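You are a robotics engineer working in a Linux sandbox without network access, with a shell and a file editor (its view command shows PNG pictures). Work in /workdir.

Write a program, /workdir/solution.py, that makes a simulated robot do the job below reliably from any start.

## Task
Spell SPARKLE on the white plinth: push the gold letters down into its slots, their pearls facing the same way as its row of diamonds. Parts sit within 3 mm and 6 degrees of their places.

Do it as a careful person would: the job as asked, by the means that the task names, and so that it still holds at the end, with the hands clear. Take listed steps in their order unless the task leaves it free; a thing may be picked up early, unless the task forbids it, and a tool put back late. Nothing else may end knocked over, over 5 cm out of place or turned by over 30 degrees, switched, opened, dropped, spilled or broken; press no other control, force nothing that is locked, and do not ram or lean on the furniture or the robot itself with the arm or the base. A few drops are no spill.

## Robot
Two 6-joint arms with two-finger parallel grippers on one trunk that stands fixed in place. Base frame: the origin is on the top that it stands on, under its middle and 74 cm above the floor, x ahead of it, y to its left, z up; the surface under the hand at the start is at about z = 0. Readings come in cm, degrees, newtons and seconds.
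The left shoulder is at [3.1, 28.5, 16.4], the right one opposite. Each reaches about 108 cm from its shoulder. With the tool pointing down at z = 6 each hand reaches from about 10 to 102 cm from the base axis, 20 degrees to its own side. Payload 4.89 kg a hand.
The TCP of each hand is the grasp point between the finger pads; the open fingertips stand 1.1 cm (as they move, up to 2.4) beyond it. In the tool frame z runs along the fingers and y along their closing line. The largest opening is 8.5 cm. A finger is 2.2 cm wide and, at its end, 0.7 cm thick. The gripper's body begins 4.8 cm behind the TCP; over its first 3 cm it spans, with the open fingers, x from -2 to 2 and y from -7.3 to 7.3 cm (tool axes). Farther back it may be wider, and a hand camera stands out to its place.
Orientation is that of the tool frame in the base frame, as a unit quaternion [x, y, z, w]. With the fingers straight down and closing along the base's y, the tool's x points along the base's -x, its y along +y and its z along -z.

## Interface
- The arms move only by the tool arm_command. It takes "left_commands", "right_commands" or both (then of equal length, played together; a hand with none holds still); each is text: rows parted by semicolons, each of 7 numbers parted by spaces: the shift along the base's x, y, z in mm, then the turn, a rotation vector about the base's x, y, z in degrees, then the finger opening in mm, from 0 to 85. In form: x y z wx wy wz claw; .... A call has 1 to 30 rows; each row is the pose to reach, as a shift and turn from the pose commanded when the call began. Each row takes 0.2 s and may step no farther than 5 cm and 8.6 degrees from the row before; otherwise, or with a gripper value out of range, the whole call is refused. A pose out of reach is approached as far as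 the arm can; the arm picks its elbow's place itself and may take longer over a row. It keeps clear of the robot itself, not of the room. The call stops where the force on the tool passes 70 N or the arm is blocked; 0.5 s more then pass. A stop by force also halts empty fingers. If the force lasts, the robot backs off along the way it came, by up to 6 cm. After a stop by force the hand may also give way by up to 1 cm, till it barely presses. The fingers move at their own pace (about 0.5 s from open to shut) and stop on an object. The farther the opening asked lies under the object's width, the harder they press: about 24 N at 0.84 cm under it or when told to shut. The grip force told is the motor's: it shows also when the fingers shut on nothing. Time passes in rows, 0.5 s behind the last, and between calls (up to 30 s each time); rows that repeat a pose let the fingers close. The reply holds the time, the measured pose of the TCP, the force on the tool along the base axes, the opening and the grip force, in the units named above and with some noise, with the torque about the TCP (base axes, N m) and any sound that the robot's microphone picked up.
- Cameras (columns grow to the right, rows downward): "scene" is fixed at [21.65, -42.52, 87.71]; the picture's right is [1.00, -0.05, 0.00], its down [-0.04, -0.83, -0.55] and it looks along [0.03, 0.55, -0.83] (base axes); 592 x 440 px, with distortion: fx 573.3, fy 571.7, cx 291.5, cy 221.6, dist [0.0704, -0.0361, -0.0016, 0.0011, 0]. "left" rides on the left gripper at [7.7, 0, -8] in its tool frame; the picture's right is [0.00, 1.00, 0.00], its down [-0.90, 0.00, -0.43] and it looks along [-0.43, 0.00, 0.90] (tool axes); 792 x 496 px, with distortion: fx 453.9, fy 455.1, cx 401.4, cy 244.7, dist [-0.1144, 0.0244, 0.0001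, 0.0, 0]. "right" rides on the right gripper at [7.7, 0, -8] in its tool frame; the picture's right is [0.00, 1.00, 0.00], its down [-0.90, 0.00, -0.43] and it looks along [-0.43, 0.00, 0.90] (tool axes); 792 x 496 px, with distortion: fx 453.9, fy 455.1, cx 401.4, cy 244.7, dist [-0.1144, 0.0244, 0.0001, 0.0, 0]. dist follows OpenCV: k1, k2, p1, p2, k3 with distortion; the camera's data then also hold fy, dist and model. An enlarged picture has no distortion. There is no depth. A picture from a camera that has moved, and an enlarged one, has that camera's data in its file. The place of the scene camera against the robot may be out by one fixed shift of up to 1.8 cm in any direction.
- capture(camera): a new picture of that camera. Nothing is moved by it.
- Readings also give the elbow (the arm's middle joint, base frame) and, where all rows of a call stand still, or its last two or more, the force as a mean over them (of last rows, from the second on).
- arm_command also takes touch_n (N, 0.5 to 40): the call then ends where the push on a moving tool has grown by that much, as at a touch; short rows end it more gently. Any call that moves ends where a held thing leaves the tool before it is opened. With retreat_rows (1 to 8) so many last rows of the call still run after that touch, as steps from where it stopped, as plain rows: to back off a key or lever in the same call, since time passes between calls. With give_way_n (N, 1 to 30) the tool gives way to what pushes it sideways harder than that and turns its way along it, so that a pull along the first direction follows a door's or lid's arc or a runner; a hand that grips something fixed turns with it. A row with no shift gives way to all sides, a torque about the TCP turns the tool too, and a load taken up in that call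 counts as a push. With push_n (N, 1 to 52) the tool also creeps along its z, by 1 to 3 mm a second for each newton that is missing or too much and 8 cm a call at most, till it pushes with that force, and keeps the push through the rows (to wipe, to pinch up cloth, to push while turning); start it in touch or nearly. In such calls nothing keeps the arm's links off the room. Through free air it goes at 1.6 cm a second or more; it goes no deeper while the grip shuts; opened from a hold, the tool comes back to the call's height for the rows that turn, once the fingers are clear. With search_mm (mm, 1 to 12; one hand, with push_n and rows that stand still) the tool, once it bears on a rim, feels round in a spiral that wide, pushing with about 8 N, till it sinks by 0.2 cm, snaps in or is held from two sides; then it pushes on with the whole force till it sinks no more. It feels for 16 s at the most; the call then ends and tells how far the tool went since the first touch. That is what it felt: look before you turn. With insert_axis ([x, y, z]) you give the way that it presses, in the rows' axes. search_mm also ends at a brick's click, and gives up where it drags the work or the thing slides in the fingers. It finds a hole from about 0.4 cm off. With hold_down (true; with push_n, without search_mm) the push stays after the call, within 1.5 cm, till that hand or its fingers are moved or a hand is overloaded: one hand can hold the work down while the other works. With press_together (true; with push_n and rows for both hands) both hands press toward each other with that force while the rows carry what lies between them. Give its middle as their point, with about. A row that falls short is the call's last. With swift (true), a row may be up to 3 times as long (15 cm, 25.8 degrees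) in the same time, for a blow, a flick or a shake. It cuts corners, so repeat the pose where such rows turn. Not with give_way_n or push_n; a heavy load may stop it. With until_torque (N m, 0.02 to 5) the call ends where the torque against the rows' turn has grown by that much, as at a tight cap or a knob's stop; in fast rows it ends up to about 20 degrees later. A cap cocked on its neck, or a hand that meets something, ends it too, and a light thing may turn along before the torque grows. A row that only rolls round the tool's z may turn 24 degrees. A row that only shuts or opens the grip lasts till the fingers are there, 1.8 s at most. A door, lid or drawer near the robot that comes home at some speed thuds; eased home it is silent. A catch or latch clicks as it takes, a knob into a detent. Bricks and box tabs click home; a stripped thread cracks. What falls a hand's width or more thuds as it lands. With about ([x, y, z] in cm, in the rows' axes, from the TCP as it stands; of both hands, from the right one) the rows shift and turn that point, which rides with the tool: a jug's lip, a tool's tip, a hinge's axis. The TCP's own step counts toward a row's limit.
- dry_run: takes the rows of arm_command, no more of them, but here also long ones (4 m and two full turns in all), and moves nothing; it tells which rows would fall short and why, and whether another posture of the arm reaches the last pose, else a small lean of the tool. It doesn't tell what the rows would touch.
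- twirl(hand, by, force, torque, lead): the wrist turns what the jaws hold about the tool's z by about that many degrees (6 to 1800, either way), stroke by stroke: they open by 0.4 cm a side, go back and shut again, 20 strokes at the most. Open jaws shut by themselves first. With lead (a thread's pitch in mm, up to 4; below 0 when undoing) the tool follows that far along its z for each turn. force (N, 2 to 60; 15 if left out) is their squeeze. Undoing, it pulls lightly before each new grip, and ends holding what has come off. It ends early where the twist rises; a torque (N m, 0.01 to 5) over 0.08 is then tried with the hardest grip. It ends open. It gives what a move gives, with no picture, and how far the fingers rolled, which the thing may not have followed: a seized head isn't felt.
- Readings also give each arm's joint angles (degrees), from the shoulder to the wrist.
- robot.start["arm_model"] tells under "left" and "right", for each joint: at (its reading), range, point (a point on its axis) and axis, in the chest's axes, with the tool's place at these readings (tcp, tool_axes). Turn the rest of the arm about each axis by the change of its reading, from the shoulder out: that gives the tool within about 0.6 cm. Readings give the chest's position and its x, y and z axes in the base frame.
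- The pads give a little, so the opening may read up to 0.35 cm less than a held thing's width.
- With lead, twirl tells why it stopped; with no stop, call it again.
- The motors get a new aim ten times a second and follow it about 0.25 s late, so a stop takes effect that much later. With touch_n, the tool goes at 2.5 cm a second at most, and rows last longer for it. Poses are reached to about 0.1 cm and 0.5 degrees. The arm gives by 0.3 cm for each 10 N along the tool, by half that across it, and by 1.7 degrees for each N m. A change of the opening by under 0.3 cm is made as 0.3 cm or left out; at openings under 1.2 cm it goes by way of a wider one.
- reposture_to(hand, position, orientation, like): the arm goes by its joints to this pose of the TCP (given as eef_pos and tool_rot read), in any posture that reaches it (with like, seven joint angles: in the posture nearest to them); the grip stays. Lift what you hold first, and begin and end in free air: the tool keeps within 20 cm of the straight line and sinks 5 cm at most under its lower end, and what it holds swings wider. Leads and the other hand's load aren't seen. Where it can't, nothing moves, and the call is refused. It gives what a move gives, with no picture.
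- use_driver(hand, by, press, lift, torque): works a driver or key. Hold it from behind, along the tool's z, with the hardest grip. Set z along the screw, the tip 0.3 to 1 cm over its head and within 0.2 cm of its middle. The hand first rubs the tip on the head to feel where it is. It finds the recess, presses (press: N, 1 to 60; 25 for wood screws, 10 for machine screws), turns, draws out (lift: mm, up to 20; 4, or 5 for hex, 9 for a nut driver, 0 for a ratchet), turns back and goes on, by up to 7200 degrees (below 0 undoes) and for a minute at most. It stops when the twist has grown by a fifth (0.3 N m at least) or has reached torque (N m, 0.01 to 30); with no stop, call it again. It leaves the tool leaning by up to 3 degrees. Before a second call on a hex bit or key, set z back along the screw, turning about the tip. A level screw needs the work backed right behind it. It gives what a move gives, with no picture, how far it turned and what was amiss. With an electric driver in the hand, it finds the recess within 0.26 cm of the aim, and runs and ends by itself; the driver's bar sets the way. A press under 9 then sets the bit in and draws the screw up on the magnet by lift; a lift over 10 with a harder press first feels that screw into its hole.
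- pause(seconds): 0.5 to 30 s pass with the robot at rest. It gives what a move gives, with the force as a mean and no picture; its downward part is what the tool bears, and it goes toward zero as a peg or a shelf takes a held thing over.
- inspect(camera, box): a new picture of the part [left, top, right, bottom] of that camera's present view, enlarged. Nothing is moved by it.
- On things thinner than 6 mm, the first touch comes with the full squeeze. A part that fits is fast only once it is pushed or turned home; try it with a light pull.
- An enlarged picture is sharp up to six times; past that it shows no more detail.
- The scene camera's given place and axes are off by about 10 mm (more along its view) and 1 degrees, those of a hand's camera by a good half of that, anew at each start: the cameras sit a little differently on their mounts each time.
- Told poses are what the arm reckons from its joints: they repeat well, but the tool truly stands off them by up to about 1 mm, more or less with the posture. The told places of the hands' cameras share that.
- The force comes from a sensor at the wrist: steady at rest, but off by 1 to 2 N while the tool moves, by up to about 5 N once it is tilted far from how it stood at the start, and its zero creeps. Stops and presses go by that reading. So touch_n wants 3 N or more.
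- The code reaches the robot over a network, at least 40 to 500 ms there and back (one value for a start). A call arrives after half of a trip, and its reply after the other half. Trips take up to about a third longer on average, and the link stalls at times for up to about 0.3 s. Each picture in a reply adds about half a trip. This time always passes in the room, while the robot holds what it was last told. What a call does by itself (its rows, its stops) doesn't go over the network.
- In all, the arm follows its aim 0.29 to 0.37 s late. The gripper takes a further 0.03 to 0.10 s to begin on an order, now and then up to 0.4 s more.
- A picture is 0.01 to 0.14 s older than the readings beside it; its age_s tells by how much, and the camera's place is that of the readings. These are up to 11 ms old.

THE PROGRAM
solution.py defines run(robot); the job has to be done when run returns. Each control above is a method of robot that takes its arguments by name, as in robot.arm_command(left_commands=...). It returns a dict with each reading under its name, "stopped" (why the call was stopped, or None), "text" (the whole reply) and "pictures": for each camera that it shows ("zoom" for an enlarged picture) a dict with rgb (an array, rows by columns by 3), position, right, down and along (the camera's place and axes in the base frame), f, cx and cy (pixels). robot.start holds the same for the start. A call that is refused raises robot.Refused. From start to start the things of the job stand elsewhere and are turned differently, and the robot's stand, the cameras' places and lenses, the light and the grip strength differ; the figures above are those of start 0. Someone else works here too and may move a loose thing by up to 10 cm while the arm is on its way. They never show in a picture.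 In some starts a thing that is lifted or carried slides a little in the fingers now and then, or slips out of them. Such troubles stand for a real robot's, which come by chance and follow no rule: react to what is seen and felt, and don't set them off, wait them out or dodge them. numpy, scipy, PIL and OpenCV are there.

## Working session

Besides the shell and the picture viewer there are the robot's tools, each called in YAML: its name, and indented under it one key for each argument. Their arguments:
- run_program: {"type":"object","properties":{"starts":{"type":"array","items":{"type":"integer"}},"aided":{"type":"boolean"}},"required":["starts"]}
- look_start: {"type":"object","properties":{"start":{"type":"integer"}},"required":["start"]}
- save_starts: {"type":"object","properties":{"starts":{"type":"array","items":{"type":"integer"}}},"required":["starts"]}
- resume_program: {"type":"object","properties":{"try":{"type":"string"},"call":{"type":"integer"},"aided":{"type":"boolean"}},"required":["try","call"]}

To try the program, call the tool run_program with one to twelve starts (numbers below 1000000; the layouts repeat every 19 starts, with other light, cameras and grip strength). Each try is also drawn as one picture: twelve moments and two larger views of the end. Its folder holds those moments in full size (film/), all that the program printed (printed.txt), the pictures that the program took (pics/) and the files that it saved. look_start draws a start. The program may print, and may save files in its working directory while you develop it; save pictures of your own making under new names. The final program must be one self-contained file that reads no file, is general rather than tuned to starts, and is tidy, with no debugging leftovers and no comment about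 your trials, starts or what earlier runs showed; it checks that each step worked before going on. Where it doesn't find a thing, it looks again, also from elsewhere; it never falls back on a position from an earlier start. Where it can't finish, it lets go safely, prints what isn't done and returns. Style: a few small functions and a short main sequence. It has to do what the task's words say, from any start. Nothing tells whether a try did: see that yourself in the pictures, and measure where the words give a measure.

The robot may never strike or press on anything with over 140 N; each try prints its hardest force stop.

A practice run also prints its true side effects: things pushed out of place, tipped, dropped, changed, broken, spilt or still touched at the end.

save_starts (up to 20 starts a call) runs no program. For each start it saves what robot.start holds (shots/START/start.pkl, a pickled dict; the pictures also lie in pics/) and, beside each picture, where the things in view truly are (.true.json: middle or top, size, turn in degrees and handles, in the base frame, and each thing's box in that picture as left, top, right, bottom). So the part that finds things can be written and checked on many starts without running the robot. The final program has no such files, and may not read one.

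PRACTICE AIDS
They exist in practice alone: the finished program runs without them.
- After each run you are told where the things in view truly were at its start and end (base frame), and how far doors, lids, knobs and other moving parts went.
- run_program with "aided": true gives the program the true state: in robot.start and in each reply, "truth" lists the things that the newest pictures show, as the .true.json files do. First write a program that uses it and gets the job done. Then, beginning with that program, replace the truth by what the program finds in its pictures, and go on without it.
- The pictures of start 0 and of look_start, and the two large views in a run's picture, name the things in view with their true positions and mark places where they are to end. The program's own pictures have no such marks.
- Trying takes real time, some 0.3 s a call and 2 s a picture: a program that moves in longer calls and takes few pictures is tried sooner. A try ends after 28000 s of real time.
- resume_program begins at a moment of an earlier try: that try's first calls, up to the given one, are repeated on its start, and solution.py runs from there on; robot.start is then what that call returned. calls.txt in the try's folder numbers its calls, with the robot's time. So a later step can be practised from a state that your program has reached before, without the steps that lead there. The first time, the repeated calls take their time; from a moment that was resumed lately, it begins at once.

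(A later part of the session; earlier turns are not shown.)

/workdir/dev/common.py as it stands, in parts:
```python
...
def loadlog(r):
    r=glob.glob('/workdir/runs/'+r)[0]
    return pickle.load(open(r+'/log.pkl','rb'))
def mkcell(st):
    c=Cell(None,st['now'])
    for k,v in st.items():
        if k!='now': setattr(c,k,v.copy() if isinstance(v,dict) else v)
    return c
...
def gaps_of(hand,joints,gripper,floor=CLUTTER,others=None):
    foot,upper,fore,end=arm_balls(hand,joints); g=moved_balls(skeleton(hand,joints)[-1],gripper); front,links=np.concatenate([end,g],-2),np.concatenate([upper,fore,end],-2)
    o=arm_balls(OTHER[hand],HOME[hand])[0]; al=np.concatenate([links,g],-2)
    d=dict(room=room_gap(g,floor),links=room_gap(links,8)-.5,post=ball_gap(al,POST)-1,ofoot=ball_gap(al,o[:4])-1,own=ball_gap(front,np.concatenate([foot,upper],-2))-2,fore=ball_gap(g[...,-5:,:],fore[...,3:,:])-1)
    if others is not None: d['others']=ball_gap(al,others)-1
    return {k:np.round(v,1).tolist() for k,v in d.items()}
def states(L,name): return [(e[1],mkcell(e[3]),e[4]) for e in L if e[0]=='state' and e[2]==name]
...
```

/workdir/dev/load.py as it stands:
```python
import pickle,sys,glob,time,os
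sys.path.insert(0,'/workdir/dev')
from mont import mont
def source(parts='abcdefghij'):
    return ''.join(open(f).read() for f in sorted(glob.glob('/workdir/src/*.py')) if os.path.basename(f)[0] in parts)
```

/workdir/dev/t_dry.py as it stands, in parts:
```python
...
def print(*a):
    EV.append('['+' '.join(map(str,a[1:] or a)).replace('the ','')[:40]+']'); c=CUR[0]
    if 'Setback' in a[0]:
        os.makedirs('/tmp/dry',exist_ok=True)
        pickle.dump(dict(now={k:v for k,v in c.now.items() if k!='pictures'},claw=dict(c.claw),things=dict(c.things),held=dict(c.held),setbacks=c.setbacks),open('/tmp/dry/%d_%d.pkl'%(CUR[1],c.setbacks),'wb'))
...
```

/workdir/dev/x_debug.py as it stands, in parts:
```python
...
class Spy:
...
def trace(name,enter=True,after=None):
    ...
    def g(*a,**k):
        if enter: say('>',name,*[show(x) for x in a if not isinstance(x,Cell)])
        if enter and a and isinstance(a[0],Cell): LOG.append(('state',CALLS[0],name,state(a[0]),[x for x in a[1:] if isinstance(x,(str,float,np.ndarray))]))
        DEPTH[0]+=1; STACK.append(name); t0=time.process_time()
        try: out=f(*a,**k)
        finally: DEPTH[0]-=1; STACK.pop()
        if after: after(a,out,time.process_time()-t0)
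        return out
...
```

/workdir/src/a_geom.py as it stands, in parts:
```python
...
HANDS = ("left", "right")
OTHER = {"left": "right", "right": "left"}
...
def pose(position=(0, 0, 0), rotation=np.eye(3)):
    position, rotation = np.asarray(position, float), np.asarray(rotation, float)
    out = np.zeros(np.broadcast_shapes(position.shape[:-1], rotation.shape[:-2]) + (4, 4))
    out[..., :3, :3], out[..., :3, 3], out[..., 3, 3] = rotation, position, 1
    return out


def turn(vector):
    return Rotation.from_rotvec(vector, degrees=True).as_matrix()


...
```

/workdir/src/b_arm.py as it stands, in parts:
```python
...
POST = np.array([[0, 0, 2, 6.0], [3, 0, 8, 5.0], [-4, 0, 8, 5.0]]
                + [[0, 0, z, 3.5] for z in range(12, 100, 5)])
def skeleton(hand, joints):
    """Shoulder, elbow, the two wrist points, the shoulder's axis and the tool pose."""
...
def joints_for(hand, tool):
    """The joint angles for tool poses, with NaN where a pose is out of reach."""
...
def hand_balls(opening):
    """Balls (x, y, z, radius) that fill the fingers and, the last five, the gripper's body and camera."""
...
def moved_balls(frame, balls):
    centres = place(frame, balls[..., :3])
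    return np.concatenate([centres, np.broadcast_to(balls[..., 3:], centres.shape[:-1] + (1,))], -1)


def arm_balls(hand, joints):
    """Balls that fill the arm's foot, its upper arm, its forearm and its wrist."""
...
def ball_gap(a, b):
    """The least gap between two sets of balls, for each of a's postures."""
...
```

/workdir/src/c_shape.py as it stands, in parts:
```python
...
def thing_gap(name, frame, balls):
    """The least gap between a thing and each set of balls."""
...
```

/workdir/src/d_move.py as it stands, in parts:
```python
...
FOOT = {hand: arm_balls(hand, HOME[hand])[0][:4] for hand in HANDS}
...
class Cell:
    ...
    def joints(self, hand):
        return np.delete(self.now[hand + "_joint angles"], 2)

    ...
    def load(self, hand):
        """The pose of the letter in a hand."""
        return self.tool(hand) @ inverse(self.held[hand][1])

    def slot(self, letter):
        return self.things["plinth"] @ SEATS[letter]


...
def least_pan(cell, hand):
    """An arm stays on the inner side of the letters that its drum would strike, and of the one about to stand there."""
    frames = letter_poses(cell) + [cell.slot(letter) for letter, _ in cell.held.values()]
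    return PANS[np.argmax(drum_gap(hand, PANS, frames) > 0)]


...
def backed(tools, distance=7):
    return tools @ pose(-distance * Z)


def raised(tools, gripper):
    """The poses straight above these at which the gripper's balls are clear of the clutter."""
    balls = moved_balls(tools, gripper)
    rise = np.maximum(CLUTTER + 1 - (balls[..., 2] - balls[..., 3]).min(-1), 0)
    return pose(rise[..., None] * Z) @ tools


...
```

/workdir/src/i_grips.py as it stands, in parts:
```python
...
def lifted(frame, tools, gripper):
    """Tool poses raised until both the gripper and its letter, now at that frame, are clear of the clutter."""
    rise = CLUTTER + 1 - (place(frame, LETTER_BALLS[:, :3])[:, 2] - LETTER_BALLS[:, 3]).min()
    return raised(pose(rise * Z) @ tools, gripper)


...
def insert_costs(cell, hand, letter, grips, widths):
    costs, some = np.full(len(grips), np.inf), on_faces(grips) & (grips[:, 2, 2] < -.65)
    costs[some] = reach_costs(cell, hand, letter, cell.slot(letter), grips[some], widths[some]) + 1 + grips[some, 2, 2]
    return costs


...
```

```bash
cd /workdir/dev; cat > t_mh4.py <<'E'
import pickle,numpy as np
O=pickle.load(open('/tmp/mh0.pkl','rb'))+pickle.load(open('/tmp/mh1.pkl','rb'))
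np.set_printoptions(precision=2,suppress=True,linewidth=200)
for r,c,kind,nv,l,face,e0,R in O:
    if R[0,0]>.75 and (R[0,2]>.5 or R[0,3]>4.5) and r!='016_start19': print(r[2:],c,kind[:5],nv,l,'F' if face else 'E','prior',np.array(e0),R[0])
for kind in ('pick','hand_over','sight_slot'):
  for face in (True,False):
    A=np.array([np.r_[e0,R[0]] for r,c,k,nv,l,f,e0,R in O if k==kind and f==face and R[0,0]>.75 and (nv==2 or kind=='pick')])
    if len(A): print(kind,face,len(A),'prior',np.nanpercentile(np.abs(A[:,:3]),[50,90],axis=0).ravel(),'fit',np.nanpercentile(np.abs(A[:,7:]),[50,90],axis=0).ravel())
E
python3 t_mh4.py | cut -c1-230
```

```text
1_start14 216 pick 1 L E prior [0.15 0.26 0.05] [ 0.83 73.03  0.23  4.99  0.42  4.49  1.03]
1_start14 222 hand_ 2 L E prior [0.36 3.23 1.7 ] [  0.85 102.     0.13   4.67   0.09   0.11  -0.57]
1_start14 306 sight 2 P F prior [ 0.42 -3.61 -0.44] [  0.94 237.49   0.4    4.51   0.23   0.18  -0.3 ]
5_start11 229 sight 2 K F prior [ 0.43 -3.66 -0.28] [  0.93 161.42   0.44   4.87   0.09   0.47  -1.41]
5_start17 101 sight 2 S F prior [ 0.35 -0.9   0.19] [  0.95 183.39   0.51   0.55   0.19  -0.72   0.68]
5_start17 105 sight 2 S F prior [ 0.31 -0.39  0.32] [  0.89 140.18   0.56   0.87   0.26   0.15   1.01]
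5_start17 152 sight 2 R F prior [0.58 0.33 0.31] [  0.91 173.4    0.55   0.76   0.13   0.41  -0.35]
5_start17 156 sight 2 R F prior [ 0.54 -0.85  0.46] [  0.91 124.94   0.52   0.99   0.05  -0.25  -0.15]
5_start9 243 sight 2 L F prior [ 0.59  0.12 -0.02] [ 0.85 65.68  0.58  2.59  0.13  2.49  0.56]
9_start38 129 sight 2 P F prior [ 0.51 -1.98 -0.1 ] [  0.95 221.42   0.5    2.1    0.05   0.08   0.26]
9_start47 223 sight 2 K F prior [ 0.35 -4.78 -0.27] [  0.92 170.14   0.24   5.44   0.09   0.54   0.51]
5_start10 155 sight 2 A F prior [ 1.17 -0.51  0.26] [  0.88 161.43   1.13   1.87   0.15   0.08  -1.33]
5_start5 93 sight 2 S F prior [ 0.73 -2.7  -0.39] [  0.92 214.58   0.74   3.31   0.06   0.03  -0.01]
5_start5 141 hand_ 2 A E prior [ 0.19 -4.52  1.08] [  0.84 103.62   0.12  11.39   0.21  -1.48  10.64]
5_start5 146 hand_ 2 A E prior [ 0.2  -2.19  9.7 ] [  0.88 100.63   0.21  11.74   0.09   0.57   1.32]
5_start5 346 sight 2 E F prior [ 0.41 -6.66  0.33] [  0.9  136.51   0.28   6.91   0.06  -0.07   0.65]
6_start35 136 hand_ 2 S F prior [ 0.39 -0.57  0.99] [  0.92 143.13   0.67   2.32   0.39  -2.77   1.57]
6_start35 578 sight 2 L F prior [ 0.28 -1.93 -0.39] [ 0.77 27.    0.52  6.34  0.54  3.99  1.62]
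9_start53 196 hand_ 2 E F prior [ 0.3  12.83 -6.74] [  0.83 162.9    0.17   5.24   0.15   8.05  -5.35]
9_start53 207 sight 2 E F prior [ 0.22 -7.8  -1.06] [  0.94 208.03   0.32   8.68   0.13   0.48  -0.31]
9_start53 232 hand_ 2 K E prior [0.39 0.37 2.28] [  0.88 126.46   0.55   3.65   0.17   0.18  -0.06]
9_start53 282 sight 2 K F prior [ 0.73 -6.94 -0.38] [  0.92 132.     0.99   8.07   0.12   1.07   0.38]
9_start53 328 hand_ 2 K F prior [  1.3  -32.39 -22.01] [  0.77 138.51   0.9   11.62   1.05 -41.74 -25.74]
9_start53 716 sight 2 S F prior [ 0.56 -6.64 -0.73] [  0.96 282.08   0.62   7.5    0.1    0.37  -0.77]
9_start53 854 hand_ 2 P F prior [  0.2   -5.18 -12.97] [  0.83 177.94   0.2    5.97   0.07  -0.24  -6.57]
9_start53 905 sight 2 S F prior [ 0.67 -3.74  0.19] [  0.96 277.45   0.83   3.8    0.16  -0.34  -0.09]
pick False 69 prior [0.1  0.23 0.43 0.16 0.73 1.02] fit [0.11 0.41 0.3  0.25 1.08 0.6 ]
hand_over True 30 prior [0.17 0.78 0.75 0.4  5.2  3.  ] fit [0.11 0.99 0.93 0.4  3.4  4.75]
hand_over False 75 prior [0.13 0.58 0.28 0.23 1.74 1.14] fit [0.11 0.31 0.35 0.21 0.8  0.83]
sight_slot True 559 prior [0.14 0.36 0.38 0.29 0.94 0.88] fit [0.11 0.45 0.39 0.19 0.91 0.99]
```

```bash
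cd /workdir/dev; grep -E "Setback|> (insert|hand_over|pick|put_down)|plan_handover|held S" ../runs/019_start47/trace.txt | cut -c1-200 | tail -32; cat t_short.py
```

```text
 247  628.8     held S at [41.67, 27.73, 19.01] yaw 138.5 tilt 63 | true [41.7, 27.7, 19.0] 138.0 63 grip P([-0.04, 1.65, 0.4] r[69.1, 68.6, -69.2]) open 4.4
 252  641.1  > insert left
 259  658.9      held S at [17.08, 32.04, 13.6] yaw -33.5 tilt 4 | true [17.0, 32.2, 13.6] -33.0 4 grip P([0.31, -0.06, 5.63] r[0.6, -153.6, 0.1]) open 1.2
Setback: S has turned in the left hand
 259  658.9  > hand_over left
 259  658.9   = plan_handover (P([1.01, -0.1, 0.5] r[127.3, 0.0, -127.3]) 1.35 P([37.08, 22.42, 18.24] r[-7.8, -56.1, -23.1])) cpu 0.5
 264  673.4     held S at [35.16, 23.16, 19.45] yaw -29.7 tilt 60 | true [35.2, 23.2, 19.4] -28.0 57 grip P([0.6, -0.09, 5.63] r[0.5, -150.4, 0.2]) open 1.2
 269  686.0  > hand_over right
 269  686.0   = plan_handover (P([0.51, -0.1, 5.39] r[-0.0, -150.0, -0.0]) 1.20 P([38.72, 20.44, 18.65] r[-45.4, -40.7, -47.2])) cpu 0.9
 273  693.6     held S at [38.15, 22.34, 19.97] yaw -37.8 tilt 58 | true [38.1, 22.4, 19.9] -38.0 57 grip P([1.03, 0.06, 0.6] r[-129.3, -1.7, 123.4]) open 1.4
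 278  706.2  > insert left
 283  715.2      held S at [17.13, 32.11, 13.65] yaw -33.7 tilt 4 | true [17.0, 32.2, 13.6] -33.0 4 grip P([0.4, -0.09, 5.63] r[0.6, -154.2, 0.2]) open 1.2
Setback: S has turned in the left hand
 283  715.2  > hand_over left
 283  715.2   = plan_handover (P([1.01, -0.1, 0.5] r[127.3, 0.0, -127.3]) 1.35 P([41.55, -0.57, 17.27] r[-45.4, -40.7, -47.2])) cpu 0.5
Setback: the right arm has no free way
 284  722.3  > hand_over left
 284  722.3   = plan_handover (P([-1.01, -0.1, 0.5] r[127.3, 0.0, 127.3]) 1.35 P([45.8, -3.06, 18.49] r[-37.7, 8.3, 109.7])) cpu 0.4
 290  743.3     held S at [44.92, -2.23, 20.22] yaw 109.6 tilt 37 | true [45.0, -2.3, 20.4] 109.0 36 grip P([0.12, -0.2, 5.94] r[-0.4, -158.1, -0.2]) open 1.2
 295  755.5  > put_down right
 332  849.3   > pick S left P([-1.01, -0.1, 1.9] r[127.3, 0.0, 127.3]) 1.20
 342  878.0  > hand_over left
 342  878.0   = plan_handover (P([1.21, -0.1, 6.79] r[-0.0, -150.0, -0.0]) 1.20 P([42.69, -1.33, 20.01] r[24.2, 20.4, -40.1])) cpu 0.6
 346  888.7     held S at [43.15, -2.49, 21.99] yaw -40.4 tilt 31 | true [43.2, -2.5, 22.0] -37.0 32 grip P([-0.94, -0.11, 2.0] r[-124.6, -1.5, -125.9]) open 1.2
 351  901.1  > insert right
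 359  924.0      held S at [16.85, 32.17, 13.94] yaw -32.5 tilt 1 | true [17.0, 32.2, 13.9] -33.0 0 grip P([1.35, -0.04, 6.63] r[-0.6, -149.1, 0.3]) open 1.2
 363  930.6      held S at [16.99, 32.08, 7.38] yaw -33.8 tilt 1 | true [17.1, 32.2, 7.3] -34.0 1 grip P([1.32, -0.02, 6.58] r[0.3, -149.4, -0.7]) open 1.2
 367  937.2      held S at [17.03, 32.13, 5.36] yaw -33.1 tilt 0 | true [17.1, 32.2, 5.2] -33.0 0 grip P([1.29, -0.01, 6.58] r[-0.0, -149.8, -0.4]) open 1.2
 369  942.8   > pick P left P([0.0, 1.71, 0.34] r[69.3, 69.3, -69.3]) 4.40
 380  975.4  > hand_over left
 380  975.4   = plan_handover (P([-0.78, -0.1, 4.93] r[178.5, 0.0, -23.5]) 1.20 P([32.46, -7.97, 20.15] r[39.6, 21.2, 47.9])) cpu 1.0
 390 1000.4  > insert right
exec(open('/workdir/dev/common.py').read())
import re,ast
def parts(h,j,op):
    foot,upper,fore,end=arm_balls(h,j); g=moved_balls(skeleton(h,j)[-1],hand_balls(op)); return dict(foot=foot[:4],drum=foot[4:],upper=upper,fore=fore,end=end,fing=g[:-5],body=g[-5:])
seen=set()
for f in sorted(glob.glob('/workdir/runs/0[12]*/trace.txt')):
    for b in open(f).read().split('SHORT')[1:]:
        b=b[:1500]; m=re.search(r'(left|right) hand out of reach.*?\(row \d+: ([^;]*);',b)
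        if not m: continue
        h=m[1]; J={k:np.delete(ast.literal_eval(re.search(k+r'_joint angles: (.*)',b)[1]),2) for k in HANDS}; O={k:round(float(re.search(k+r'_opening: (.*)',b)[1]),1) for k in HANDS}
        a,o=parts(h,J[h],O[h]),parts(OTHER[h],J[OTHER[h]],O[OTHER[h]])
        if 'other arm' in m[2]: g=[(round(float(ball_gap(a[p],o[q])),1),p,q) for p in a for q in o]
        else: g=[(round(float(ball_gap(a[p],POST)),1),p,'post z%.0f'%a[p][np.argmin(length(a[p][:,:2])-a[p][:,3]),2]) for p in a if p not in('foot','drum')]+[(round(float(ball_gap(a[p],a[q])),1),p,q) for p in('end','fing','body') for q in('foot','drum','upper')]+[(round(float(ball_gap(a['body'],a['fore'][3:])),1),'body','fore')]
        key=(m[2],sorted(g)[0])
        if key not in seen: seen.add(key); print(f.split('/')[3],h,m[2][-22:],J[h].round(),sorted(g)[:2])
```

```bash
cd /workdir/dev; grep -E "Setback|> (insert|hand_over|pick|put_down|survey|drag)|SHORT" ../runs/019_start53/trace.txt | cut -c1-170
```

```text
   1    2.1  > survey
  14   24.4   SHORT P([25.24, 42.24, 37.01] r[-41.4, -164.1, -15.3]) t: 24.4
  84  202.1   > pick R right P([-0.7, -0.1, 5.01] r[180.0, 0.0, 0.0]) 1.20
  93  226.9  > insert right
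 111  261.4   > pick K left P([0.0, 1.71, 0.34] r[69.3, 69.3, -69.3]) 4.40
Setback: K slipped out of the left hand
 122  291.5  > survey
 153  361.7   > pick L right P([-1.4, -0.1, 4.31] r[180.0, 0.0, 0.0]) 1.20
 161  380.2  > insert right
 177  407.9   > pick E left P([-1.01, -0.1, 0.5] r[127.3, 0.0, 127.3]) 1.35
 187  436.0  > hand_over left
Setback: E has shifted in the left hand
 191  445.7  > hand_over left
 201  470.6  > insert right
 217  498.5   > pick K left P([-0.04, 2.25, 5.04] r[52.4, -56.8, 79.5]) 3.63
 227  522.1  > hand_over left
 237  547.8  > insert right
Setback: K does not go into its slot
 274  597.0  > insert right
Setback: the right hand met something
 295  630.2  > survey
 298  645.1   SHORT P([38.76, -18.24, 37.01] r[163.9, -41.4, 15.0]) t: 645.1
 323  692.3  > hand_over right
Setback: K has shifted in the right hand
 328  706.0  > hand_over right
Setback: K has shifted in the right hand
 332  711.1  > insert right
 335  728.5   SHORT P([13.11, 20.63, 18.92] r[-129.9, 34.5, -68.7]) t: 728.5
Setback: the left arm was stopped on its way
 337  734.6  > put_down right
 342  750.0  > survey
 375  823.8   > pick K right P([-0.08, -0.1, 4.23] r[-0.0, -165.0, -0.0]) 1.20
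 384  844.8  > insert right
 401  877.8   > drag A
 403  895.8    SHORT P([18.52, 38.52, 12.52] r[-124.4, -80.2, 19.4]) t: 895.8
Setback: the left arm fell short
 403  895.8  > survey
 426  938.1   > drag A
 427  951.6    SHORT P([18.27, 38.76, 12.55] r[-168.2, 16.4, 45.5]) t: 951.6
Setback: no letter lay within the fingers' reach
 435  975.9  > survey
 469 1059.2   > pick A left P([0.0, 1.71, 0.34] r[69.3, 69.3, -69.3]) 4.40
 478 1077.1  > hand_over left
 488 1100.0  > insert right
 507 1141.8   > pick S right P([1.91, -0.1, 6.79] r[-0.0, -150.0, -0.0]) 1.20
Setback: S slipped out of the right hand
 517 1165.4  > survey
 546 1218.6   > pick S right P([1.21, -0.1, 6.79] r[173.9, 0.0, -46.6]) 1.20
Setback: S slipped out of the right hand
 555 1237.2  > survey
 588 1311.8   > pick S right P([1.91, -0.1, 4.69] r[173.9, 0.0, -46.6]) 1.20
 596 1327.6  > insert right
 608 1349.7   SHORT P([7.58, 29.77, 6.99] r[-171.2, 12.4, 46.8]) t: 1349.7
 615 1353.7   SHORT P([7.57, 29.77, 7.01] r[-171.3, 12.2, 46.7]) t: 1353.7
 622 1357.7   SHORT P([7.68, 29.87, 7.04] r[-171.4, 12.1, 46.5]) t: 1357.7
 629 1361.8   SHORT P([7.48, 29.84, 7.0] r[-171.2, 12.2, 46.8]) t: 1361.8
Setback: S does not go into its slot
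 633 1364.9  > insert right
 644 1376.1   SHORT P([7.59, 29.76, 6.99] r[-171.2, 12.4, 46.9]) t: 1376.1
 651 1380.2   SHORT P([7.58, 29.76, 7.02] r[-171.4, 12.3, 46.4]) t: 1380.2
 658 1384.2   SHORT P([7.66, 29.79, 7.0] r[-171.2, 12.3, 46.9]) t: 1384.2
 665 1388.2   SHORT P([7.57, 29.84, 7.0] r[-171.2, 12.3, 47.0]) t: 1388.2
Setback: S does not go into its slot
 669 1391.2  > insert right
 679 1401.2   SHORT P([7.59, 29.79, 9.4] r[-171.3, 12.3, 46.6]) t: 1401.2
Setback: the right hand met something
 680 1402.9  > survey
 709 1475.3  > insert right
Setback: S has turned in the right hand
 716 1496.0  > hand_over right
 727 1524.4  > hand_over left
 737 1546.8  > put_down right
 744 1573.5  > survey
 780 1662.4   > pick P left P([-0.17, 2.0, 4.42] r[38.2, 72.6, -91.1]) 4.04
 791 1692.9  > hand_over left
 801 1714.7  > insert right
Setback: P slipped out of the right hand
 805 1728.0  > survey
 841 1822.4   > pick P left P([0.69, -0.1, 1.39] r[0.0, -60.0, 0.0]) 1.35
 850 1845.1  > hand_over left
 859 1865.6  > insert right
 877 1902.7   > pick S left P([2.33, -0.1, 1.98] r[109.6, -0.0, -142.8]) 1.20
 888 1935.8  > hand_over left
 897 1956.7  > insert right
 911 1987.6   SHORT P([7.5, 29.8, 9.68] r[-173.2, 12.6, 40.8]) t: 1987.6
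 918 1992.1   SHORT P([7.45, 29.79, 9.68] r[-173.2, 12.6, 40.7]) t: 1992.1
 925 1996.6   SHORT P([7.44, 29.68, 9.67] r[-173.3, 12.8, 40.2]) t: 1996.6
 932 2001.0   SHORT P([7.43, 29.73, 9.69] r[-173.3, 12.6, 40.2]) t: 2001.0
Setback: S does not go into its slot
 936 2004.1  > insert right
 947 2016.0   SHORT P([7.24, 29.86, 9.57] r[-173.9, 12.2, 39.0]) t: 2016.0
 954 2020.1   SHORT P([7.23, 29.83, 9.59] r[-173.7, 12.4, 39.1]) t: 2020.1
 961 2024.1   SHORT P([7.22, 29.73, 9.59] r[-173.6, 12.4, 39.5]) t: 2024.1
 968 2028.1   SHORT P([7.4, 29.79, 9.59] r[-173.7, 12.5, 39.2]) t: 2028.1
Setback: S does not go into its slot
 972 2031.2  > hand_over right
 983 2058.8  > hand_over left
 992 2077.2  > insert right
1005 2107.4   SHORT P([7.45, 29.79, 9.08] r[-11.4, -149.3, -2.9]) t: 2107.4
```

```bash
cd /workdir/dev; cat > t_x.py <<'E'
exec(open('/workdir/dev/common.py').read())
L=loadlog('019_start47')
for call,c,a in states(L,'hand_over')+states(L,'insert'):
    if call in(252,259,278,283):
        h=a[0]; l,g=c.held[h]; fr=c.slot(l); tool=fr@g; w=hand_balls(2.6)
        print(call,h,insert_costs(c,h,l,g[None],np.array([1.2])),joints_for(h,tool).round(),least_pan(c,h))
        print({n:round(float(thing_gap(n,f,moved_balls(tool,w))),2) for n,f in (c.things|{l:fr}).items()})
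        for t in (raised(backed(tool),w),backed(tool),tool,pose(3*Z)@tool,lifted(fr,tool,hand_balls(1.2))): print(gaps_of(h,joints_for(h,t),w,-9),joints_for(h,t).round())
E
timeout 100 python3 t_x.py; grep -A3 SHORT ../runs/019_start53/trace.txt | grep -o "out of reach.*" | cut -c1-260 | sort | uniq -c
```

```text
259 left [inf] [  7. -30. 149.  95. 101. -24.] -26
{'plinth': 3.12, 'stand 1': 26.85, 'stand 2': 11.38, 'P': 45.23, 'T': 11.62, 'A': 3.91, 'R': 5.77, 'L': 13.63, 'E': 18.52, 'K': 8.94, 'S': 0.51}
{'room': 21.2, 'links': 6.8, 'post': 18.8, 'ofoot': 57.9, 'own': 5.3, 'fore': 7.8} [ 10. -29. 138.  85. 100. -21.]
{'room': 21.2, 'links': 6.8, 'post': 18.8, 'ofoot': 57.9, 'own': 5.3, 'fore': 7.8} [ 10. -29. 138.  85. 100. -21.]
{'room': 14.9, 'links': 6.7, 'post': 18.6, 'ofoot': 57.8, 'own': -0.1, 'fore': 7.6} [  7. -30. 149.  95. 101. -24.]
{'room': 17.9, 'links': 6.6, 'post': 18.6, 'ofoot': 57.8, 'own': 1.4, 'fore': 7.6} [  7. -33. 145.  88. 101. -24.]
{'room': 23.5, 'links': 6.4, 'post': 18.6, 'ofoot': 57.8, 'own': 1.7, 'fore': 7.6} [  7. -37. 138.  77. 101. -24.]
283 left [inf] [  7. -30. 149.  95. 101. -24.] -26
{'plinth': 3.12, 'stand 1': 26.89, 'stand 2': 11.38, 'P': 45.26, 'T': 11.62, 'A': 3.99, 'R': 5.84, 'L': 13.63, 'E': 18.51, 'K': 8.95, 'S': 0.48}
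{'room': 21.2, 'links': 6.8, 'post': 18.8, 'ofoot': 58.0, 'own': 5.3, 'fore': 7.8} [ 10. -29. 138.  85. 100. -21.]
{'room': 21.2, 'links': 6.8, 'post': 18.8, 'ofoot': 58.0, 'own': 5.3, 'fore': 7.8} [ 10. -29. 138.  85. 100. -21.]
{'room': 14.9, 'links': 6.7, 'post': 18.6, 'ofoot': 57.8, 'own': -0.2, 'fore': 7.7} [  7. -30. 149.  95. 101. -24.]
{'room': 17.9, 'links': 6.5, 'post': 18.6, 'ofoot': 57.8, 'own': 1.3, 'fore': 7.7} [  7. -34. 145.  88. 101. -24.]
{'room': 23.5, 'links': 6.4, 'post': 18.6, 'ofoot': 57.8, 'own': 1.7, 'fore': 7.7} [  7. -37. 138.  78. 101. -24.]
252 left [0.42053962] [  9. -25. 148.  95. 102. -22.] -26
{'plinth': 2.9, 'stand 1': 26.06, 'stand 2': 11.44, 'P': 44.51, 'T': 11.77, 'A': 3.02, 'R': 4.68, 'L': 12.84, 'E': 17.78, 'K': 8.03, 'S': 0.42}
{'room': 20.8, 'links': 7.0, 'post': 18.8, 'ofoot': 57.4, 'own': 6.1, 'fore': 7.7} [ 12. -24. 137.  85. 100. -19.]
{'room': 20.8, 'links': 7.0, 'post': 18.8, 'ofoot': 57.4, 'own': 6.1, 'fore': 7.7} [ 12. -24. 137.  85. 100. -19.]
{'room': 14.7, 'links': 6.9, 'post': 18.7, 'ofoot': 57.9, 'own': 0.9, 'fore': 7.6} [  9. -25. 148.  95. 102. -22.]
{'room': 17.7, 'links': 6.8, 'post': 18.7, 'ofoot': 57.9, 'own': 2.3, 'fore': 7.6} [  9. -28. 144.  88. 102. -22.]
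{'room': 23.3, 'links': 6.6, 'post': 18.7, 'ofoot': 58.0, 'own': 2.0, 'fore': 7.6} [  9. -33. 137.  77. 102. -22.]
278 left [0.35070818] [  9. -25. 148.  95. 102. -22.] -26
{'plinth': 2.92, 'stand 1': 26.14, 'stand 2': 11.36, 'P': 44.58, 'T': 11.72, 'A': 3.06, 'R': 4.7, 'L': 12.83, 'E': 17.77, 'K': 8.04, 'S': 0.47}
{'room': 20.8, 'links': 7.0, 'post': 18.8, 'ofoot': 57.5, 'own': 6.1, 'fore': 7.7} [ 12. -24. 137.  85. 100. -19.]
{'room': 20.8, 'links': 7.0, 'post': 18.8, 'ofoot': 57.5, 'own': 6.1, 'fore': 7.7} [ 12. -24. 137.  85. 100. -19.]
{'room': 14.7, 'links': 6.9, 'post': 18.6, 'ofoot': 57.8, 'own': 0.9, 'fore': 7.6} [  9. -25. 148.  95. 102. -22.]
{'room': 17.7, 'links': 6.8, 'post': 18.7, 'ofoot': 57.9, 'own': 2.3, 'fore': 7.6} [  9. -29. 144.  88. 102. -22.]
{'room': 23.3, 'links': 6.6, 'post': 18.7, 'ofoot': 58.0, 'own': 2.1, 'fore': 7.6} [  9. -33. 137.  77. 102. -22.]
```

```bash
cd /workdir/dev; grep -A22 SHORT ../runs/019_start53/trace.txt | grep -E "SHORT|reach|joint angles|blocked" | cut -c1-330 | head -30; timeout 200 python3 t_short.py
```

```text
  14   24.4   SHORT P([25.24, 42.24, 37.01] r[-41.4, -164.1, -15.3]) t: 24.4
left_joint angles: [-59.6, -7.4, 0.0, 86.2, 77.9, 96.5, -71.8]
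left hand out of reach, approached as far as the arm can: row 11 (row 11: the arm would meet the other arm; short by 1.1 cm and 0.0 degrees)
right_joint angles: [55.9, 14.3, 0.0, 73.1, 94.0, 76.8, 85.1]
 298  645.1   SHORT P([38.76, -18.24, 37.01] r[163.9, -41.4, 15.0]) t: 645.1
left_joint angles: [92.4, -46.6, 0.0, 86.3, 117.1, 116.4, -133.0]
left hand out of reach, approached as far as the arm can: row 7 (row 7: the arm would meet the robot's body; short by 0.4 cm and 1.0 degrees)
right_joint angles: [-0.1, -5.1, 0.0, 50.1, 45.1, 89.9, -0.2]
 335  728.5   SHORT P([13.11, 20.63, 18.92] r[-129.9, 34.5, -68.7]) t: 728.5
left_joint angles: [-26.9, -96.3, 0.0, 120.2, 51.4, 83.2, -176.5]
right_joint angles: [60.8, 32.9, 0.0, 71.7, 102.0, 83.9, 66.3]
 336  733.2    STOP stopped in row 21 (left hand): the arm was blocked (arm near the robot's body); the commanded pose is now the measured one [[0.0, -1.1, 0.7], [0.4, -0.3, -0.4]]
 403  895.8    SHORT P([18.52, 38.52, 12.52] r[-124.4, -80.2, 19.4]) t: 895.8
left_joint angles: [-1.0, -32.0, 0.0, 144.5, 86.2, 112.6, -117.0]
left hand out of reach, approached as far as the arm can: row 25 (row 25: the arm would meet the robot's body; short by 0.5 cm and 6.0 degrees)
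right_joint angles: [30.2, -8.0, 0.0, 80.0, 72.0, 90.2, 0.4]
 427  951.6    SHORT P([18.27, 38.76, 12.55] r[-168.2, 16.4, 45.5]) t: 951.6
left_joint angles: [-14.7, -33.0, 0.0, 139.4, 79.7, 103.4, 133.2]
left hand out of reach, approached as far as the arm can: row 21 (row 21: the arm would meet the robot's body; short by 0.4 cm and 2.0 degrees)
right_joint angles: [35.9, -7.3, 0.0, 111.0, 130.3, 58.6, 133.6]
 608 1349.7   SHORT P([7.58, 29.77, 6.99] r[-171.2, 12.4, 46.8]) t: 1349.7
left_joint angles: [112.5, -8.5, 0.0, 122.7, 72.2, 120.7, -96.1]
right_joint angles: [68.0, 37.2, 0.0, 81.3, 110.5, 60.3, -106.3]
right hand out of reach, approached as far as the arm can: row 4 (row 4: the arm would meet the other arm; short by 0.4 cm and 0.0 degrees)
 615 1353.7   SHORT P([7.57, 29.77, 7.01] r[-171.3, 12.2, 46.7]) t: 1353.7
left_joint angles: [112.5, -8.5, 0.0, 122.6, 72.2, 120.7, -96.1]
right_joint angles: [68.1, 37.2, 0.0, 81.0, 110.3, 60.3, -106.2]
right hand out of reach, approached as far as the arm can: row 3 (row 3: the arm would meet the other arm; short by 0.3 cm and 0.0 degrees)
 622 1357.7   SHORT P([7.68, 29.87, 7.04] r[-171.4, 12.1, 46.5]) t: 1357.7
left_joint angles: [112.5, -8.5, 0.0, 122.7, 72.2, 120.7, -96.1]
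011_start12 right uld meet the other arm [57. 11. 74. 90. 79. 70.] [(3.9, 'body', 'upper'), (4.5, 'body', 'fore')]
011_start12 left uld meet the other arm [-43. -19. 101.  66.  75.  78.] [(3.9, 'upper', 'body'), (4.6, 'fore', 'body')]
011_start14 right uld meet the other arm [52. 13. 64. 71. 80. 27.] [(4.5, 'fing', 'fore'), (5.0, 'fing', 'upper')]
011_start2 left  meet the robot's body [  96.  -14.  142.   98.  147. -129.] [(3.6, 'body', 'fore'), (4.9, 'body', 'post z24')]
016_start19 right  meet the robot's body [ 79.  14. 114. 132. 104.  67.] [(-6.1, 'end', 'post z34'), (4.0, 'body', 'post z19')]
016_start19 right  meet the robot's body [ 79.  14. 114. 132. 104.  67.] [(-6.3, 'end', 'post z34'), (4.0, 'body', 'post z19')]
016_start19 right  meet the robot's body [ 79.  14. 114. 133. 104.  67.] [(-6.4, 'end', 'post z34'), (4.0, 'body', 'post z19')]
016_start19 left  meet the robot's body [-84. -20. 134.  70.  86.   4.] [(2.6, 'fing', 'drum'), (6.6, 'fing', 'upper')]
016_start34 left uld meet the other arm [ 12.  -7.  59.  51.  90. -34.] [(-0.6, 'fing', 'end'), (4.2, 'fing', 'body')]
016_start34 left  meet the robot's body [ 94. -15.  81.  70.  82.  -6.] [(4.0, 'fing', 'post z55'), (5.1, 'end', 'post z77')]
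016_start34 left  meet the robot's body [ 98. -12.  71.  62.  85.  -5.] [(5.6, 'fing', 'post z59'), (7.3, 'end', 'post z81')]
016_start34 left  meet the robot's body [ 98. -12.  71.  62.  85.  -4.] [(5.7, 'fing', 'post z60'), (7.3, 'end', 'post z81')]
016_start34 left  meet the robot's body [ 97.  -8.  53.  45.  94. -11.] [(5.9, 'fing', 'post z66'), (7.9, 'body', 'post z72')]
016_start35 left  meet the robot's body [104.  -9.  81.  68.  88.  -1.] [(3.9, 'end', 'post z70'), (4.3, 'fore', 'post z70')]
016_start36 left  meet the robot's body [116.  -1. 104.  63. 123. -82.] [(4.3, 'end', 'post z50'), (4.8, 'body', 'fore')]
016_start36 left  meet the robot's body [ 99. -11.  76.  65.  90.  -0.] [(4.6, 'fing', 'post z54'), (7.0, 'end', 'post z77')]
016_start36 left  meet the robot's body [  90.  -17.  140.  104.  146. -135.] [(3.7, 'body', 'fore'), (5.3, 'body', 'post z28')]
016_start37 left  meet the robot's body [104.  -9.  83.  74.  90.   1.] [(3.6, 'end', 'post z69'), (4.0, 'fore', 'post z69')]
019_start47 left uld meet the other arm [-59.  -7.  84.  76.  94. -65.] [(2.3, 'upper', 'body'), (4.9, 'fore', 'body')]
019_start53 left  meet the robot's body [  92.  -47.   86.  117.  116. -133.] [(7.0, 'body', 'fore'), (18.1, 'fing', 'post z83')]
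019_start53 left  meet the robot's body [  -1.  -32.  144.   86.  113. -117.] [(4.2, 'fing', 'drum'), (4.7, 'fing', 'foot')]
019_start53 left  meet the robot's body [-15. -33. 139.  80. 103. 133.] [(4.4, 'fing', 'drum'), (6.4, 'fing', 'foot')]
019_start53 right uld meet the other arm [  68.   37.   81.  110.   60. -106.] [(1.8, 'fing', 'foot'), (3.7, 'body', 'foot')]
019_start53 right uld meet the other arm [  68.   37.   81.  110.   60. -106.] [(1.7, 'fing', 'foot'), (3.6, 'body', 'foot')]
019_start53 right uld meet the other arm [  68.   37.   81.  110.   60. -106.] [(1.9, 'fing', 'foot'), (3.7, 'body', 'foot')]
019_start53 right uld meet the other arm [  69.   35.   79.  109.   64. -104.] [(1.3, 'fing', 'foot'), (3.9, 'body', 'foot')]
019_start53 right uld meet the other arm [  70.   35.   79.  108.   65. -103.] [(1.2, 'fing', 'foot'), (4.0, 'body', 'foot')]
019_start53 right uld meet the other arm [  70.   35.   79.  108.   65. -103.] [(1.1, 'fing', 'foot'), (3.9, 'body', 'foot')]
```

```bash
cd /workdir/dev; grep -nE "^ *33[2-6]\b" ../runs/019_start53/calls.txt | cut -c1-1500; grep -A20 "335  728.5   SHORT" ../runs/019_start53/trace.txt | cut -c1-300; cat > t_x.py <<'E'
exec(open('/workdir/dev/common.py').read())
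L=loadlog('019_start53')
for call,c,a in states(L,'insert'):
    if call==332:
        print(c.joints('left'),c.joints('right'),least_pan(c,'left'))
print(joints_for('left',pose([13.11, 20.63, 18.92],turn([-129.9, 34.5, -68.7]))))
E
python3 t_x.py
```

```text
332:332 711.3 s capture
333:333 716.4 s arm_command
334:334 721.8 s arm_command
335:335 728.5 s arm_command
336:336 733.2 s arm_command
 335  728.5   SHORT P([13.11, 20.63, 18.92] r[-129.9, 34.5, -68.7]) t: 728.5
left_eef_pos: [7.66, 24.6, 30.9]
left_tool_rot: [0.939, 0.241, 0.244, 0.008]
left_contact_force: [0.8, -0.5, 2.7]
left_torque: [0.08, 0.28, 0.06]
left_opening: 8.53
left_grasp_force: 0.0
left_joint angles: [-26.9, -96.3, 0.0, 120.2, 51.4, 83.2, -176.5]
left_elbow: [-31.4, 22.3, 11.8]
right_eef_pos: [26.19, 26.81, 17.67]
right_tool_rot: [0.049, 0.997, 0.004, -0.058]
right_contact_force: [0.4, -0.2, -0.4]
right_torque: [0.01, 0.05, 0.0]
right_opening: 1.19
right_grasp_force: 32.8
right_joint angles: [60.8, 32.9, 0.0, 71.7, 102.0, 83.9, 66.3]
right_elbow: [16.71, -21.48, 52.11]
left joints allow a turn about the tool's z of: [100.0, -250.0]
chest position: [0.01, 0.02, 16.39]
chest axes: [[1.0, 0.0, 0.0], [0.0, 1.0, 0.0], [0.0, 0.0, 1.0]]
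 336  733.2    STOP stopped in row 21 (left hand): the arm was blocked (arm near the robot's body); the commanded pose is now the measured one [[0.0, -1.1, 0.7], [0.4, -0.3, -0.4]]
[-29.    6.1 114.7  58.5  54.4   3.8] [ 49.3  28.4 119.6 214.6  80.7 160.7] -96
[  89.87345549  -21.13600151  143.90941716   98.30367681  147.73301615
 -106.24053172]
```

```bash
cd /workdir/dev; cat > t_env.py <<'E'
exec(open('/workdir/dev/common.py').read())
import re,ast
def G(h,J):
    foot,upper,fore,end=arm_balls(h,J[h]); T=skeleton(h,J[h])[-1]; g=moved_balls(T,hand_balls(8.5)); of,ou,ofo,oe=arm_balls(OTHER[h],J[OTHER[h]])
    A=dict(cam=g[-2:-1],open=g[:-5],body=g[[-5,-4,-3]],end=end)
    B=dict(foot=foot[:4],drum=foot[4:],upper=upper,fore=fore[3:],post=POST,ofoot=of[:4],odrum=of[4:],oupper=ou,ofore=ofo,oend=oe)
    return {(a,b):float(ball_gap(A[a],B[b])) for a in A for b in B if (a,b)!=('end','fore')}
seen=set()
for f in sorted(glob.glob('/workdir/runs/0[12]*/trace.txt')):
    for b in open(f).read().split('SHORT')[1:]:
        b=b[:1500]; m=re.search(r'(left|right) hand out of reach.*?\(row \d+: ([^;]*);',b)
        if not m: continue
        h=m[1]; J={k:np.delete(ast.literal_eval(re.search(k+r'_joint angles: (.*)',b)[1]),2) for k in HANDS}
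        g={k:v for k,v in G(h,J).items() if (k[1][0]=='o')==('other' in m[2])}
        if 'other' in m[2]: g|={(b_,'o'+a_):v for (a_,b_),v in G(OTHER[h],J).items() if b_[0]=='o'}
        s=sorted(g.items(),key=lambda kv:kv[1])[:3]; key=(f,s[0][0],round(s[0][1]))
        if key not in seen: seen.add(key); print(f.split('/')[3],h,m[2][-10:],J[h].round(),[(k,round(v,1)) for k,v in s])
M={}
for r in sorted(glob.glob('/workdir/runs/01[1-9]*/log.pkl')):
    for e in pickle.load(open(r,'rb')):
        c=mkcell(e[4] if e[0]=='view' else e[3]); J={h:c.joints(h) for h in HANDS}
        for h in HANDS:
            for k,v in G(h,J).items(): M.setdefault(k,set()).add(round(v,1))
for k,v in M.items():
    if min(v)<7: print(k,sorted(v)[:7])
E
timeout 500 python3 t_env.py
```

```text
011_start12 right  other arm [57. 11. 74. 90. 79. 70.] [(('cam', 'oupper'), 3.9), (('cam', 'ofore'), 4.5), (('open', 'oupper'), 8.6)]
011_start12 left  other arm [-43. -19. 101.  66.  75.  78.] [(('oupper', 'ocam'), 3.9), (('ofore', 'ocam'), 4.6), (('oupper', 'oopen'), 8.6)]
011_start14 right  other arm [52. 13. 64. 71. 80. 27.] [(('open', 'ofore'), 4.5), (('open', 'oupper'), 5.0), (('body', 'ofore'), 6.3)]
011_start2 left bot's body [  96.  -14.  142.   98.  147. -129.] [(('open', 'fore'), 2.1), (('body', 'fore'), 3.6), (('cam', 'post'), 4.9)]
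015_start17 left bot's body [  94.  -13.  143.  103.  147. -144.] [(('open', 'fore'), 2.5), (('body', 'fore'), 3.6), (('cam', 'post'), 4.0)]
016_start19 right bot's body [ 79.  14. 114. 132. 104.  67.] [(('end', 'post'), -6.1), (('cam', 'post'), 4.0), (('body', 'post'), 4.1)]
016_start19 left bot's body [-84. -20. 134.  70.  86.   4.] [(('open', 'drum'), 3.1), (('open', 'upper'), 7.2), (('open', 'foot'), 7.7)]
016_start34 left  other arm [ 12.  -7.  59.  51.  90. -34.] [(('open', 'oend'), -0.6), (('body', 'oend'), 5.4), (('cam', 'oend'), 7.5)]
016_start34 left bot's body [ 94. -15.  81.  70.  82.  -6.] [(('open', 'post'), 4.0), (('end', 'post'), 5.1), (('body', 'post'), 5.8)]
016_start34 left bot's body [ 98. -12.  71.  62.  85.  -5.] [(('open', 'post'), 5.6), (('end', 'post'), 7.3), (('body', 'post'), 7.9)]
016_start35 left bot's body [104.  -9.  81.  68.  88.  -1.] [(('end', 'post'), 3.9), (('open', 'post'), 7.4), (('body', 'fore'), 10.0)]
016_start36 left bot's body [116.  -1. 104.  63. 123. -82.] [(('end', 'post'), 4.3), (('cam', 'fore'), 4.8), (('cam', 'post'), 5.6)]
016_start36 left bot's body [ 99. -11.  76.  65.  90.  -0.] [(('open', 'post'), 4.6), (('end', 'post'), 7.0), (('body', 'post'), 7.2)]
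016_start36 left bot's body [  90.  -17.  140.  104.  146. -135.] [(('open', 'fore'), 2.3), (('body', 'fore'), 3.7), (('cam', 'post'), 5.3)]
016_start37 left bot's body [104.  -9.  83.  74.  90.   1.] [(('end', 'post'), 3.6), (('open', 'post'), 6.9), (('body', 'fore'), 9.9)]
019_start47 left  other arm [-59.  -7.  84.  76.  94. -65.] [(('oupper', 'ocam'), 2.3), (('ofore', 'ocam'), 4.9), (('oupper', 'oopen'), 7.0)]
019_start53 left  other arm [-60.  -7.  86.  78.  96. -72.] [(('oupper', 'ocam'), 2.3), (('ofore', 'ocam'), 4.7), (('oupper', 'oopen'), 7.0)]
019_start53 left bot's body [  92.  -47.   86.  117.  116. -133.] [(('body', 'fore'), 7.0), (('open', 'fore'), 8.1), (('cam', 'fore'), 11.7)]
019_start53 left bot's body [  -1.  -32.  144.   86.  113. -117.] [(('open', 'foot'), 2.5), (('open', 'drum'), 2.8), (('body', 'drum'), 5.8)]
019_start53 left bot's body [-15. -33. 139.  80. 103. 133.] [(('open', 'drum'), 2.0), (('open', 'upper'), 5.6), (('open', 'foot'), 6.9)]
019_start53 right  other arm [  68.   37.   81.  110.   60. -106.] [(('open', 'ofoot'), -0.3), (('body', 'ofoot'), 3.7), (('open', 'odrum'), 5.7)]
('cam', 'foot') [4.2, 4.5, 4.8, 4.9, 5.2, 5.8, 5.9]
('cam', 'drum') [4.1, 4.2, 4.3, 4.4, 4.6, 4.7, 4.9]
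('cam', 'upper') [5.0, 6.5, 6.6, 7.1, 7.2, 7.5, 7.7]
('cam', 'fore') [2.8, 3.0, 3.1, 3.2, 3.4, 3.5, 3.6]
('cam', 'post') [2.3, 2.5, 2.6, 2.8, 3.2, 3.3, 3.5]
('cam', 'ofoot') [1.6, 2.6, 3.1, 3.4, 3.5, 3.6, 3.7]
('cam', 'odrum') [1.2, 2.4, 2.5, 2.6, 2.9, 3.4, 3.6]
('cam', 'oupper') [2.8, 2.9, 3.5, 3.8, 3.9, 4.6, 4.7]
('cam', 'ofore') [4.0, 4.5, 5.4, 6.0, 6.2, 6.3, 6.4]
('cam', 'oend') [3.7, 3.8, 4.3, 4.4, 5.0, 5.3, 5.5]
('open', 'foot') [2.5, 3.3, 4.7, 4.9, 5.0, 5.4, 5.6]
('open', 'drum') [1.3, 1.6, 2.3, 2.8, 3.0, 3.1, 3.3]
('open', 'upper') [4.8, 4.9, 5.4, 5.7, 6.0, 6.1, 6.3]
('open', 'fore') [2.0, 2.1, 2.2, 2.5, 3.0, 3.3, 3.6]
('open', 'post') [1.4, 1.5, 1.6, 2.8, 2.9, 3.0, 3.5]
('open', 'ofoot') [-0.4, -0.3, -0.2, -0.1, 0.0, 0.4, 0.5]
('open', 'odrum') [0.8, 2.0, 2.1, 2.2, 2.3, 3.1, 3.3]
('open', 'oupper') [2.6, 3.9, 4.1, 4.2, 4.4, 4.7, 4.8]
('open', 'ofore') [3.6, 3.7, 3.9, 4.5, 4.7, 4.8, 4.9]
('open', 'oend') [2.6, 2.8, 3.4, 3.5, 3.6, 3.7, 3.8]
('body', 'foot') [5.0, 5.1, 5.6, 8.5, 9.2, 9.4, 9.5]
('body', 'drum') [3.5, 3.6, 4.5, 5.2, 5.8, 6.5, 6.7]
('body', 'upper') [6.2, 6.3, 7.6, 8.8, 8.9, 10.2, 10.3]
('body', 'fore') [3.5, 3.6, 3.7, 3.9, 4.1, 4.2, 4.3]
('body', 'post') [4.1, 4.2, 4.8, 4.9, 5.0, 5.1, 5.2]
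('body', 'ofoot') [2.1, 2.4, 2.5, 2.7, 2.8, 2.9, 3.0]
('body', 'odrum') [2.4, 2.7, 3.1, 4.3, 4.8, 5.2, 5.3]
('body', 'oupper') [1.3, 3.5, 3.7, 4.1, 4.2, 4.3, 4.5]
('body', 'ofore') [4.6, 5.7, 5.9, 6.1, 6.4, 7.1, 7.3]
('body', 'oend') [3.8, 4.1, 4.7, 4.8, 5.0, 5.2, 5.3]
('end', 'foot') [3.4, 4.1, 4.4, 4.7, 4.8, 4.9, 5.4]
('end', 'drum') [4.4, 4.6, 4.7, 4.8, 5.2, 5.4, 5.8]
('end', 'upper') [3.8, 4.0, 4.2, 4.3, 4.4, 4.8, 4.9]
('end', 'post') [-6.4, -6.3, -6.1, -5.9, 2.0, 2.2, 2.3]
('end', 'ofoot') [4.1, 4.4, 5.7, 5.8, 5.9, 6.6, 7.0]
('end', 'oupper') [1.9, 4.2, 4.3, 4.4, 4.5, 4.7, 4.8]
('end', 'ofore') [4.1, 5.0, 5.1, 5.2, 5.3, 5.5, 5.6]
('end', 'oend') [4.6, 4.9, 5.0, 5.2, 5.4, 5.5, 5.6]
```

```bash
cd /workdir/dev; cat > t_x.py <<'E'
exec(open('/workdir/dev/common.py').read())
import re,ast
np.set_printoptions(precision=1,suppress=True,linewidth=200)
seen=set()
for b in open('/workdir/runs/019_start53/trace.txt').read().split('SHORT')[6:]:
        b=b[:1500]; m=re.search(r'(left|right) hand out of reach.*?\(row \d+: (.*)',b)
        h=m[1]; J={k:np.delete(ast.literal_eval(re.search(k+r'_joint angles: (.*)',b)[1]),2) for k in HANDS}
        T=skeleton(h,J[h])[-1]; g=moved_balls(T,hand_balls(1.2))
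        key=tuple((J[h]/4).round())
        if key in seen: continue
        seen.add(key)
        print(m[2],J[h],J['left'],'tcp',T[:3,3],'z',T[:3,2].round(2)*10,'x',T[:3,0].round(2)*10,[round(float(ball_gap(g[k][None],FOOT['left'])),1) for k in range(-5,0)],g[-2])
E
python3 t_x.py
```

```text
the arm would meet the other arm; short by 0.4 cm and 0.0 degrees) [  68.    37.2   81.3  110.5   60.3 -106.3] [112.5  -8.5 122.7  72.2 120.7 -96.1] tcp [ 7.6 29.7  9.3] z [-5.   0.7 -8.6] x [ 8.5 -1.2 -5.1] [4.5, 6.4, 3.7, 10.2, 10.2] [19.3 28.1 13.6  2.6]
the arm would meet the other arm; short by 0.3 cm and 0.0 degrees) [  68.1   37.1   81.   110.3   60.7 -105.5] [112.5  -8.5 122.7  72.2 120.7 -96.1] tcp [ 7.7 29.8  9.6] z [-5.   0.7 -8.6] x [ 8.5 -1.3 -5. ] [4.4, 6.4, 3.6, 10.3, 10.2] [19.3 28.1 13.9  2.6]
the arm would meet the other arm; short by 0.4 cm and 0.0 degrees) [  67.9   37.1   81.   109.9   60.2 -105.8] [ 108.   -21.4  127.6   79.7  117.9 -134.4] tcp [ 7.7 29.8  9.6] z [-5.1  0.7 -8.6] x [ 8.5 -1.3 -5.1] [4.5, 6.5, 3.7, 10.4, 10.3] [19.4 28.  13.9  2.6]
the arm would meet the other arm; short by 0.4 cm and 0.0 degrees) [  69.4   35.3   79.4  108.6   64.4 -103.6] [ 107.9  -21.1  127.4   79.4  117.7 -134.2] tcp [ 7.5 29.9 11.9] z [-4.4  0.6 -9. ] x [ 8.9 -1.3 -4.4] [4.4, 6.7, 3.9, 9.9, 9.6] [18.9 28.2 17.1  2.6]
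the arm would meet the other arm; short by 0.4 cm and 0.0 degrees) [ 68.3  36.8  80.9 109.9  60.7  74.8] [112.5  -8.5 122.8  72.  120.7 -96.4] tcp [ 7.4 29.8  9.9] z [-5.   0.7 -8.6] x [-8.5  1.3  5. ] [4.3, 6.4, 7.9, 3.5, 5.2] [ 5.4 30.1 22.4  2.6]
```

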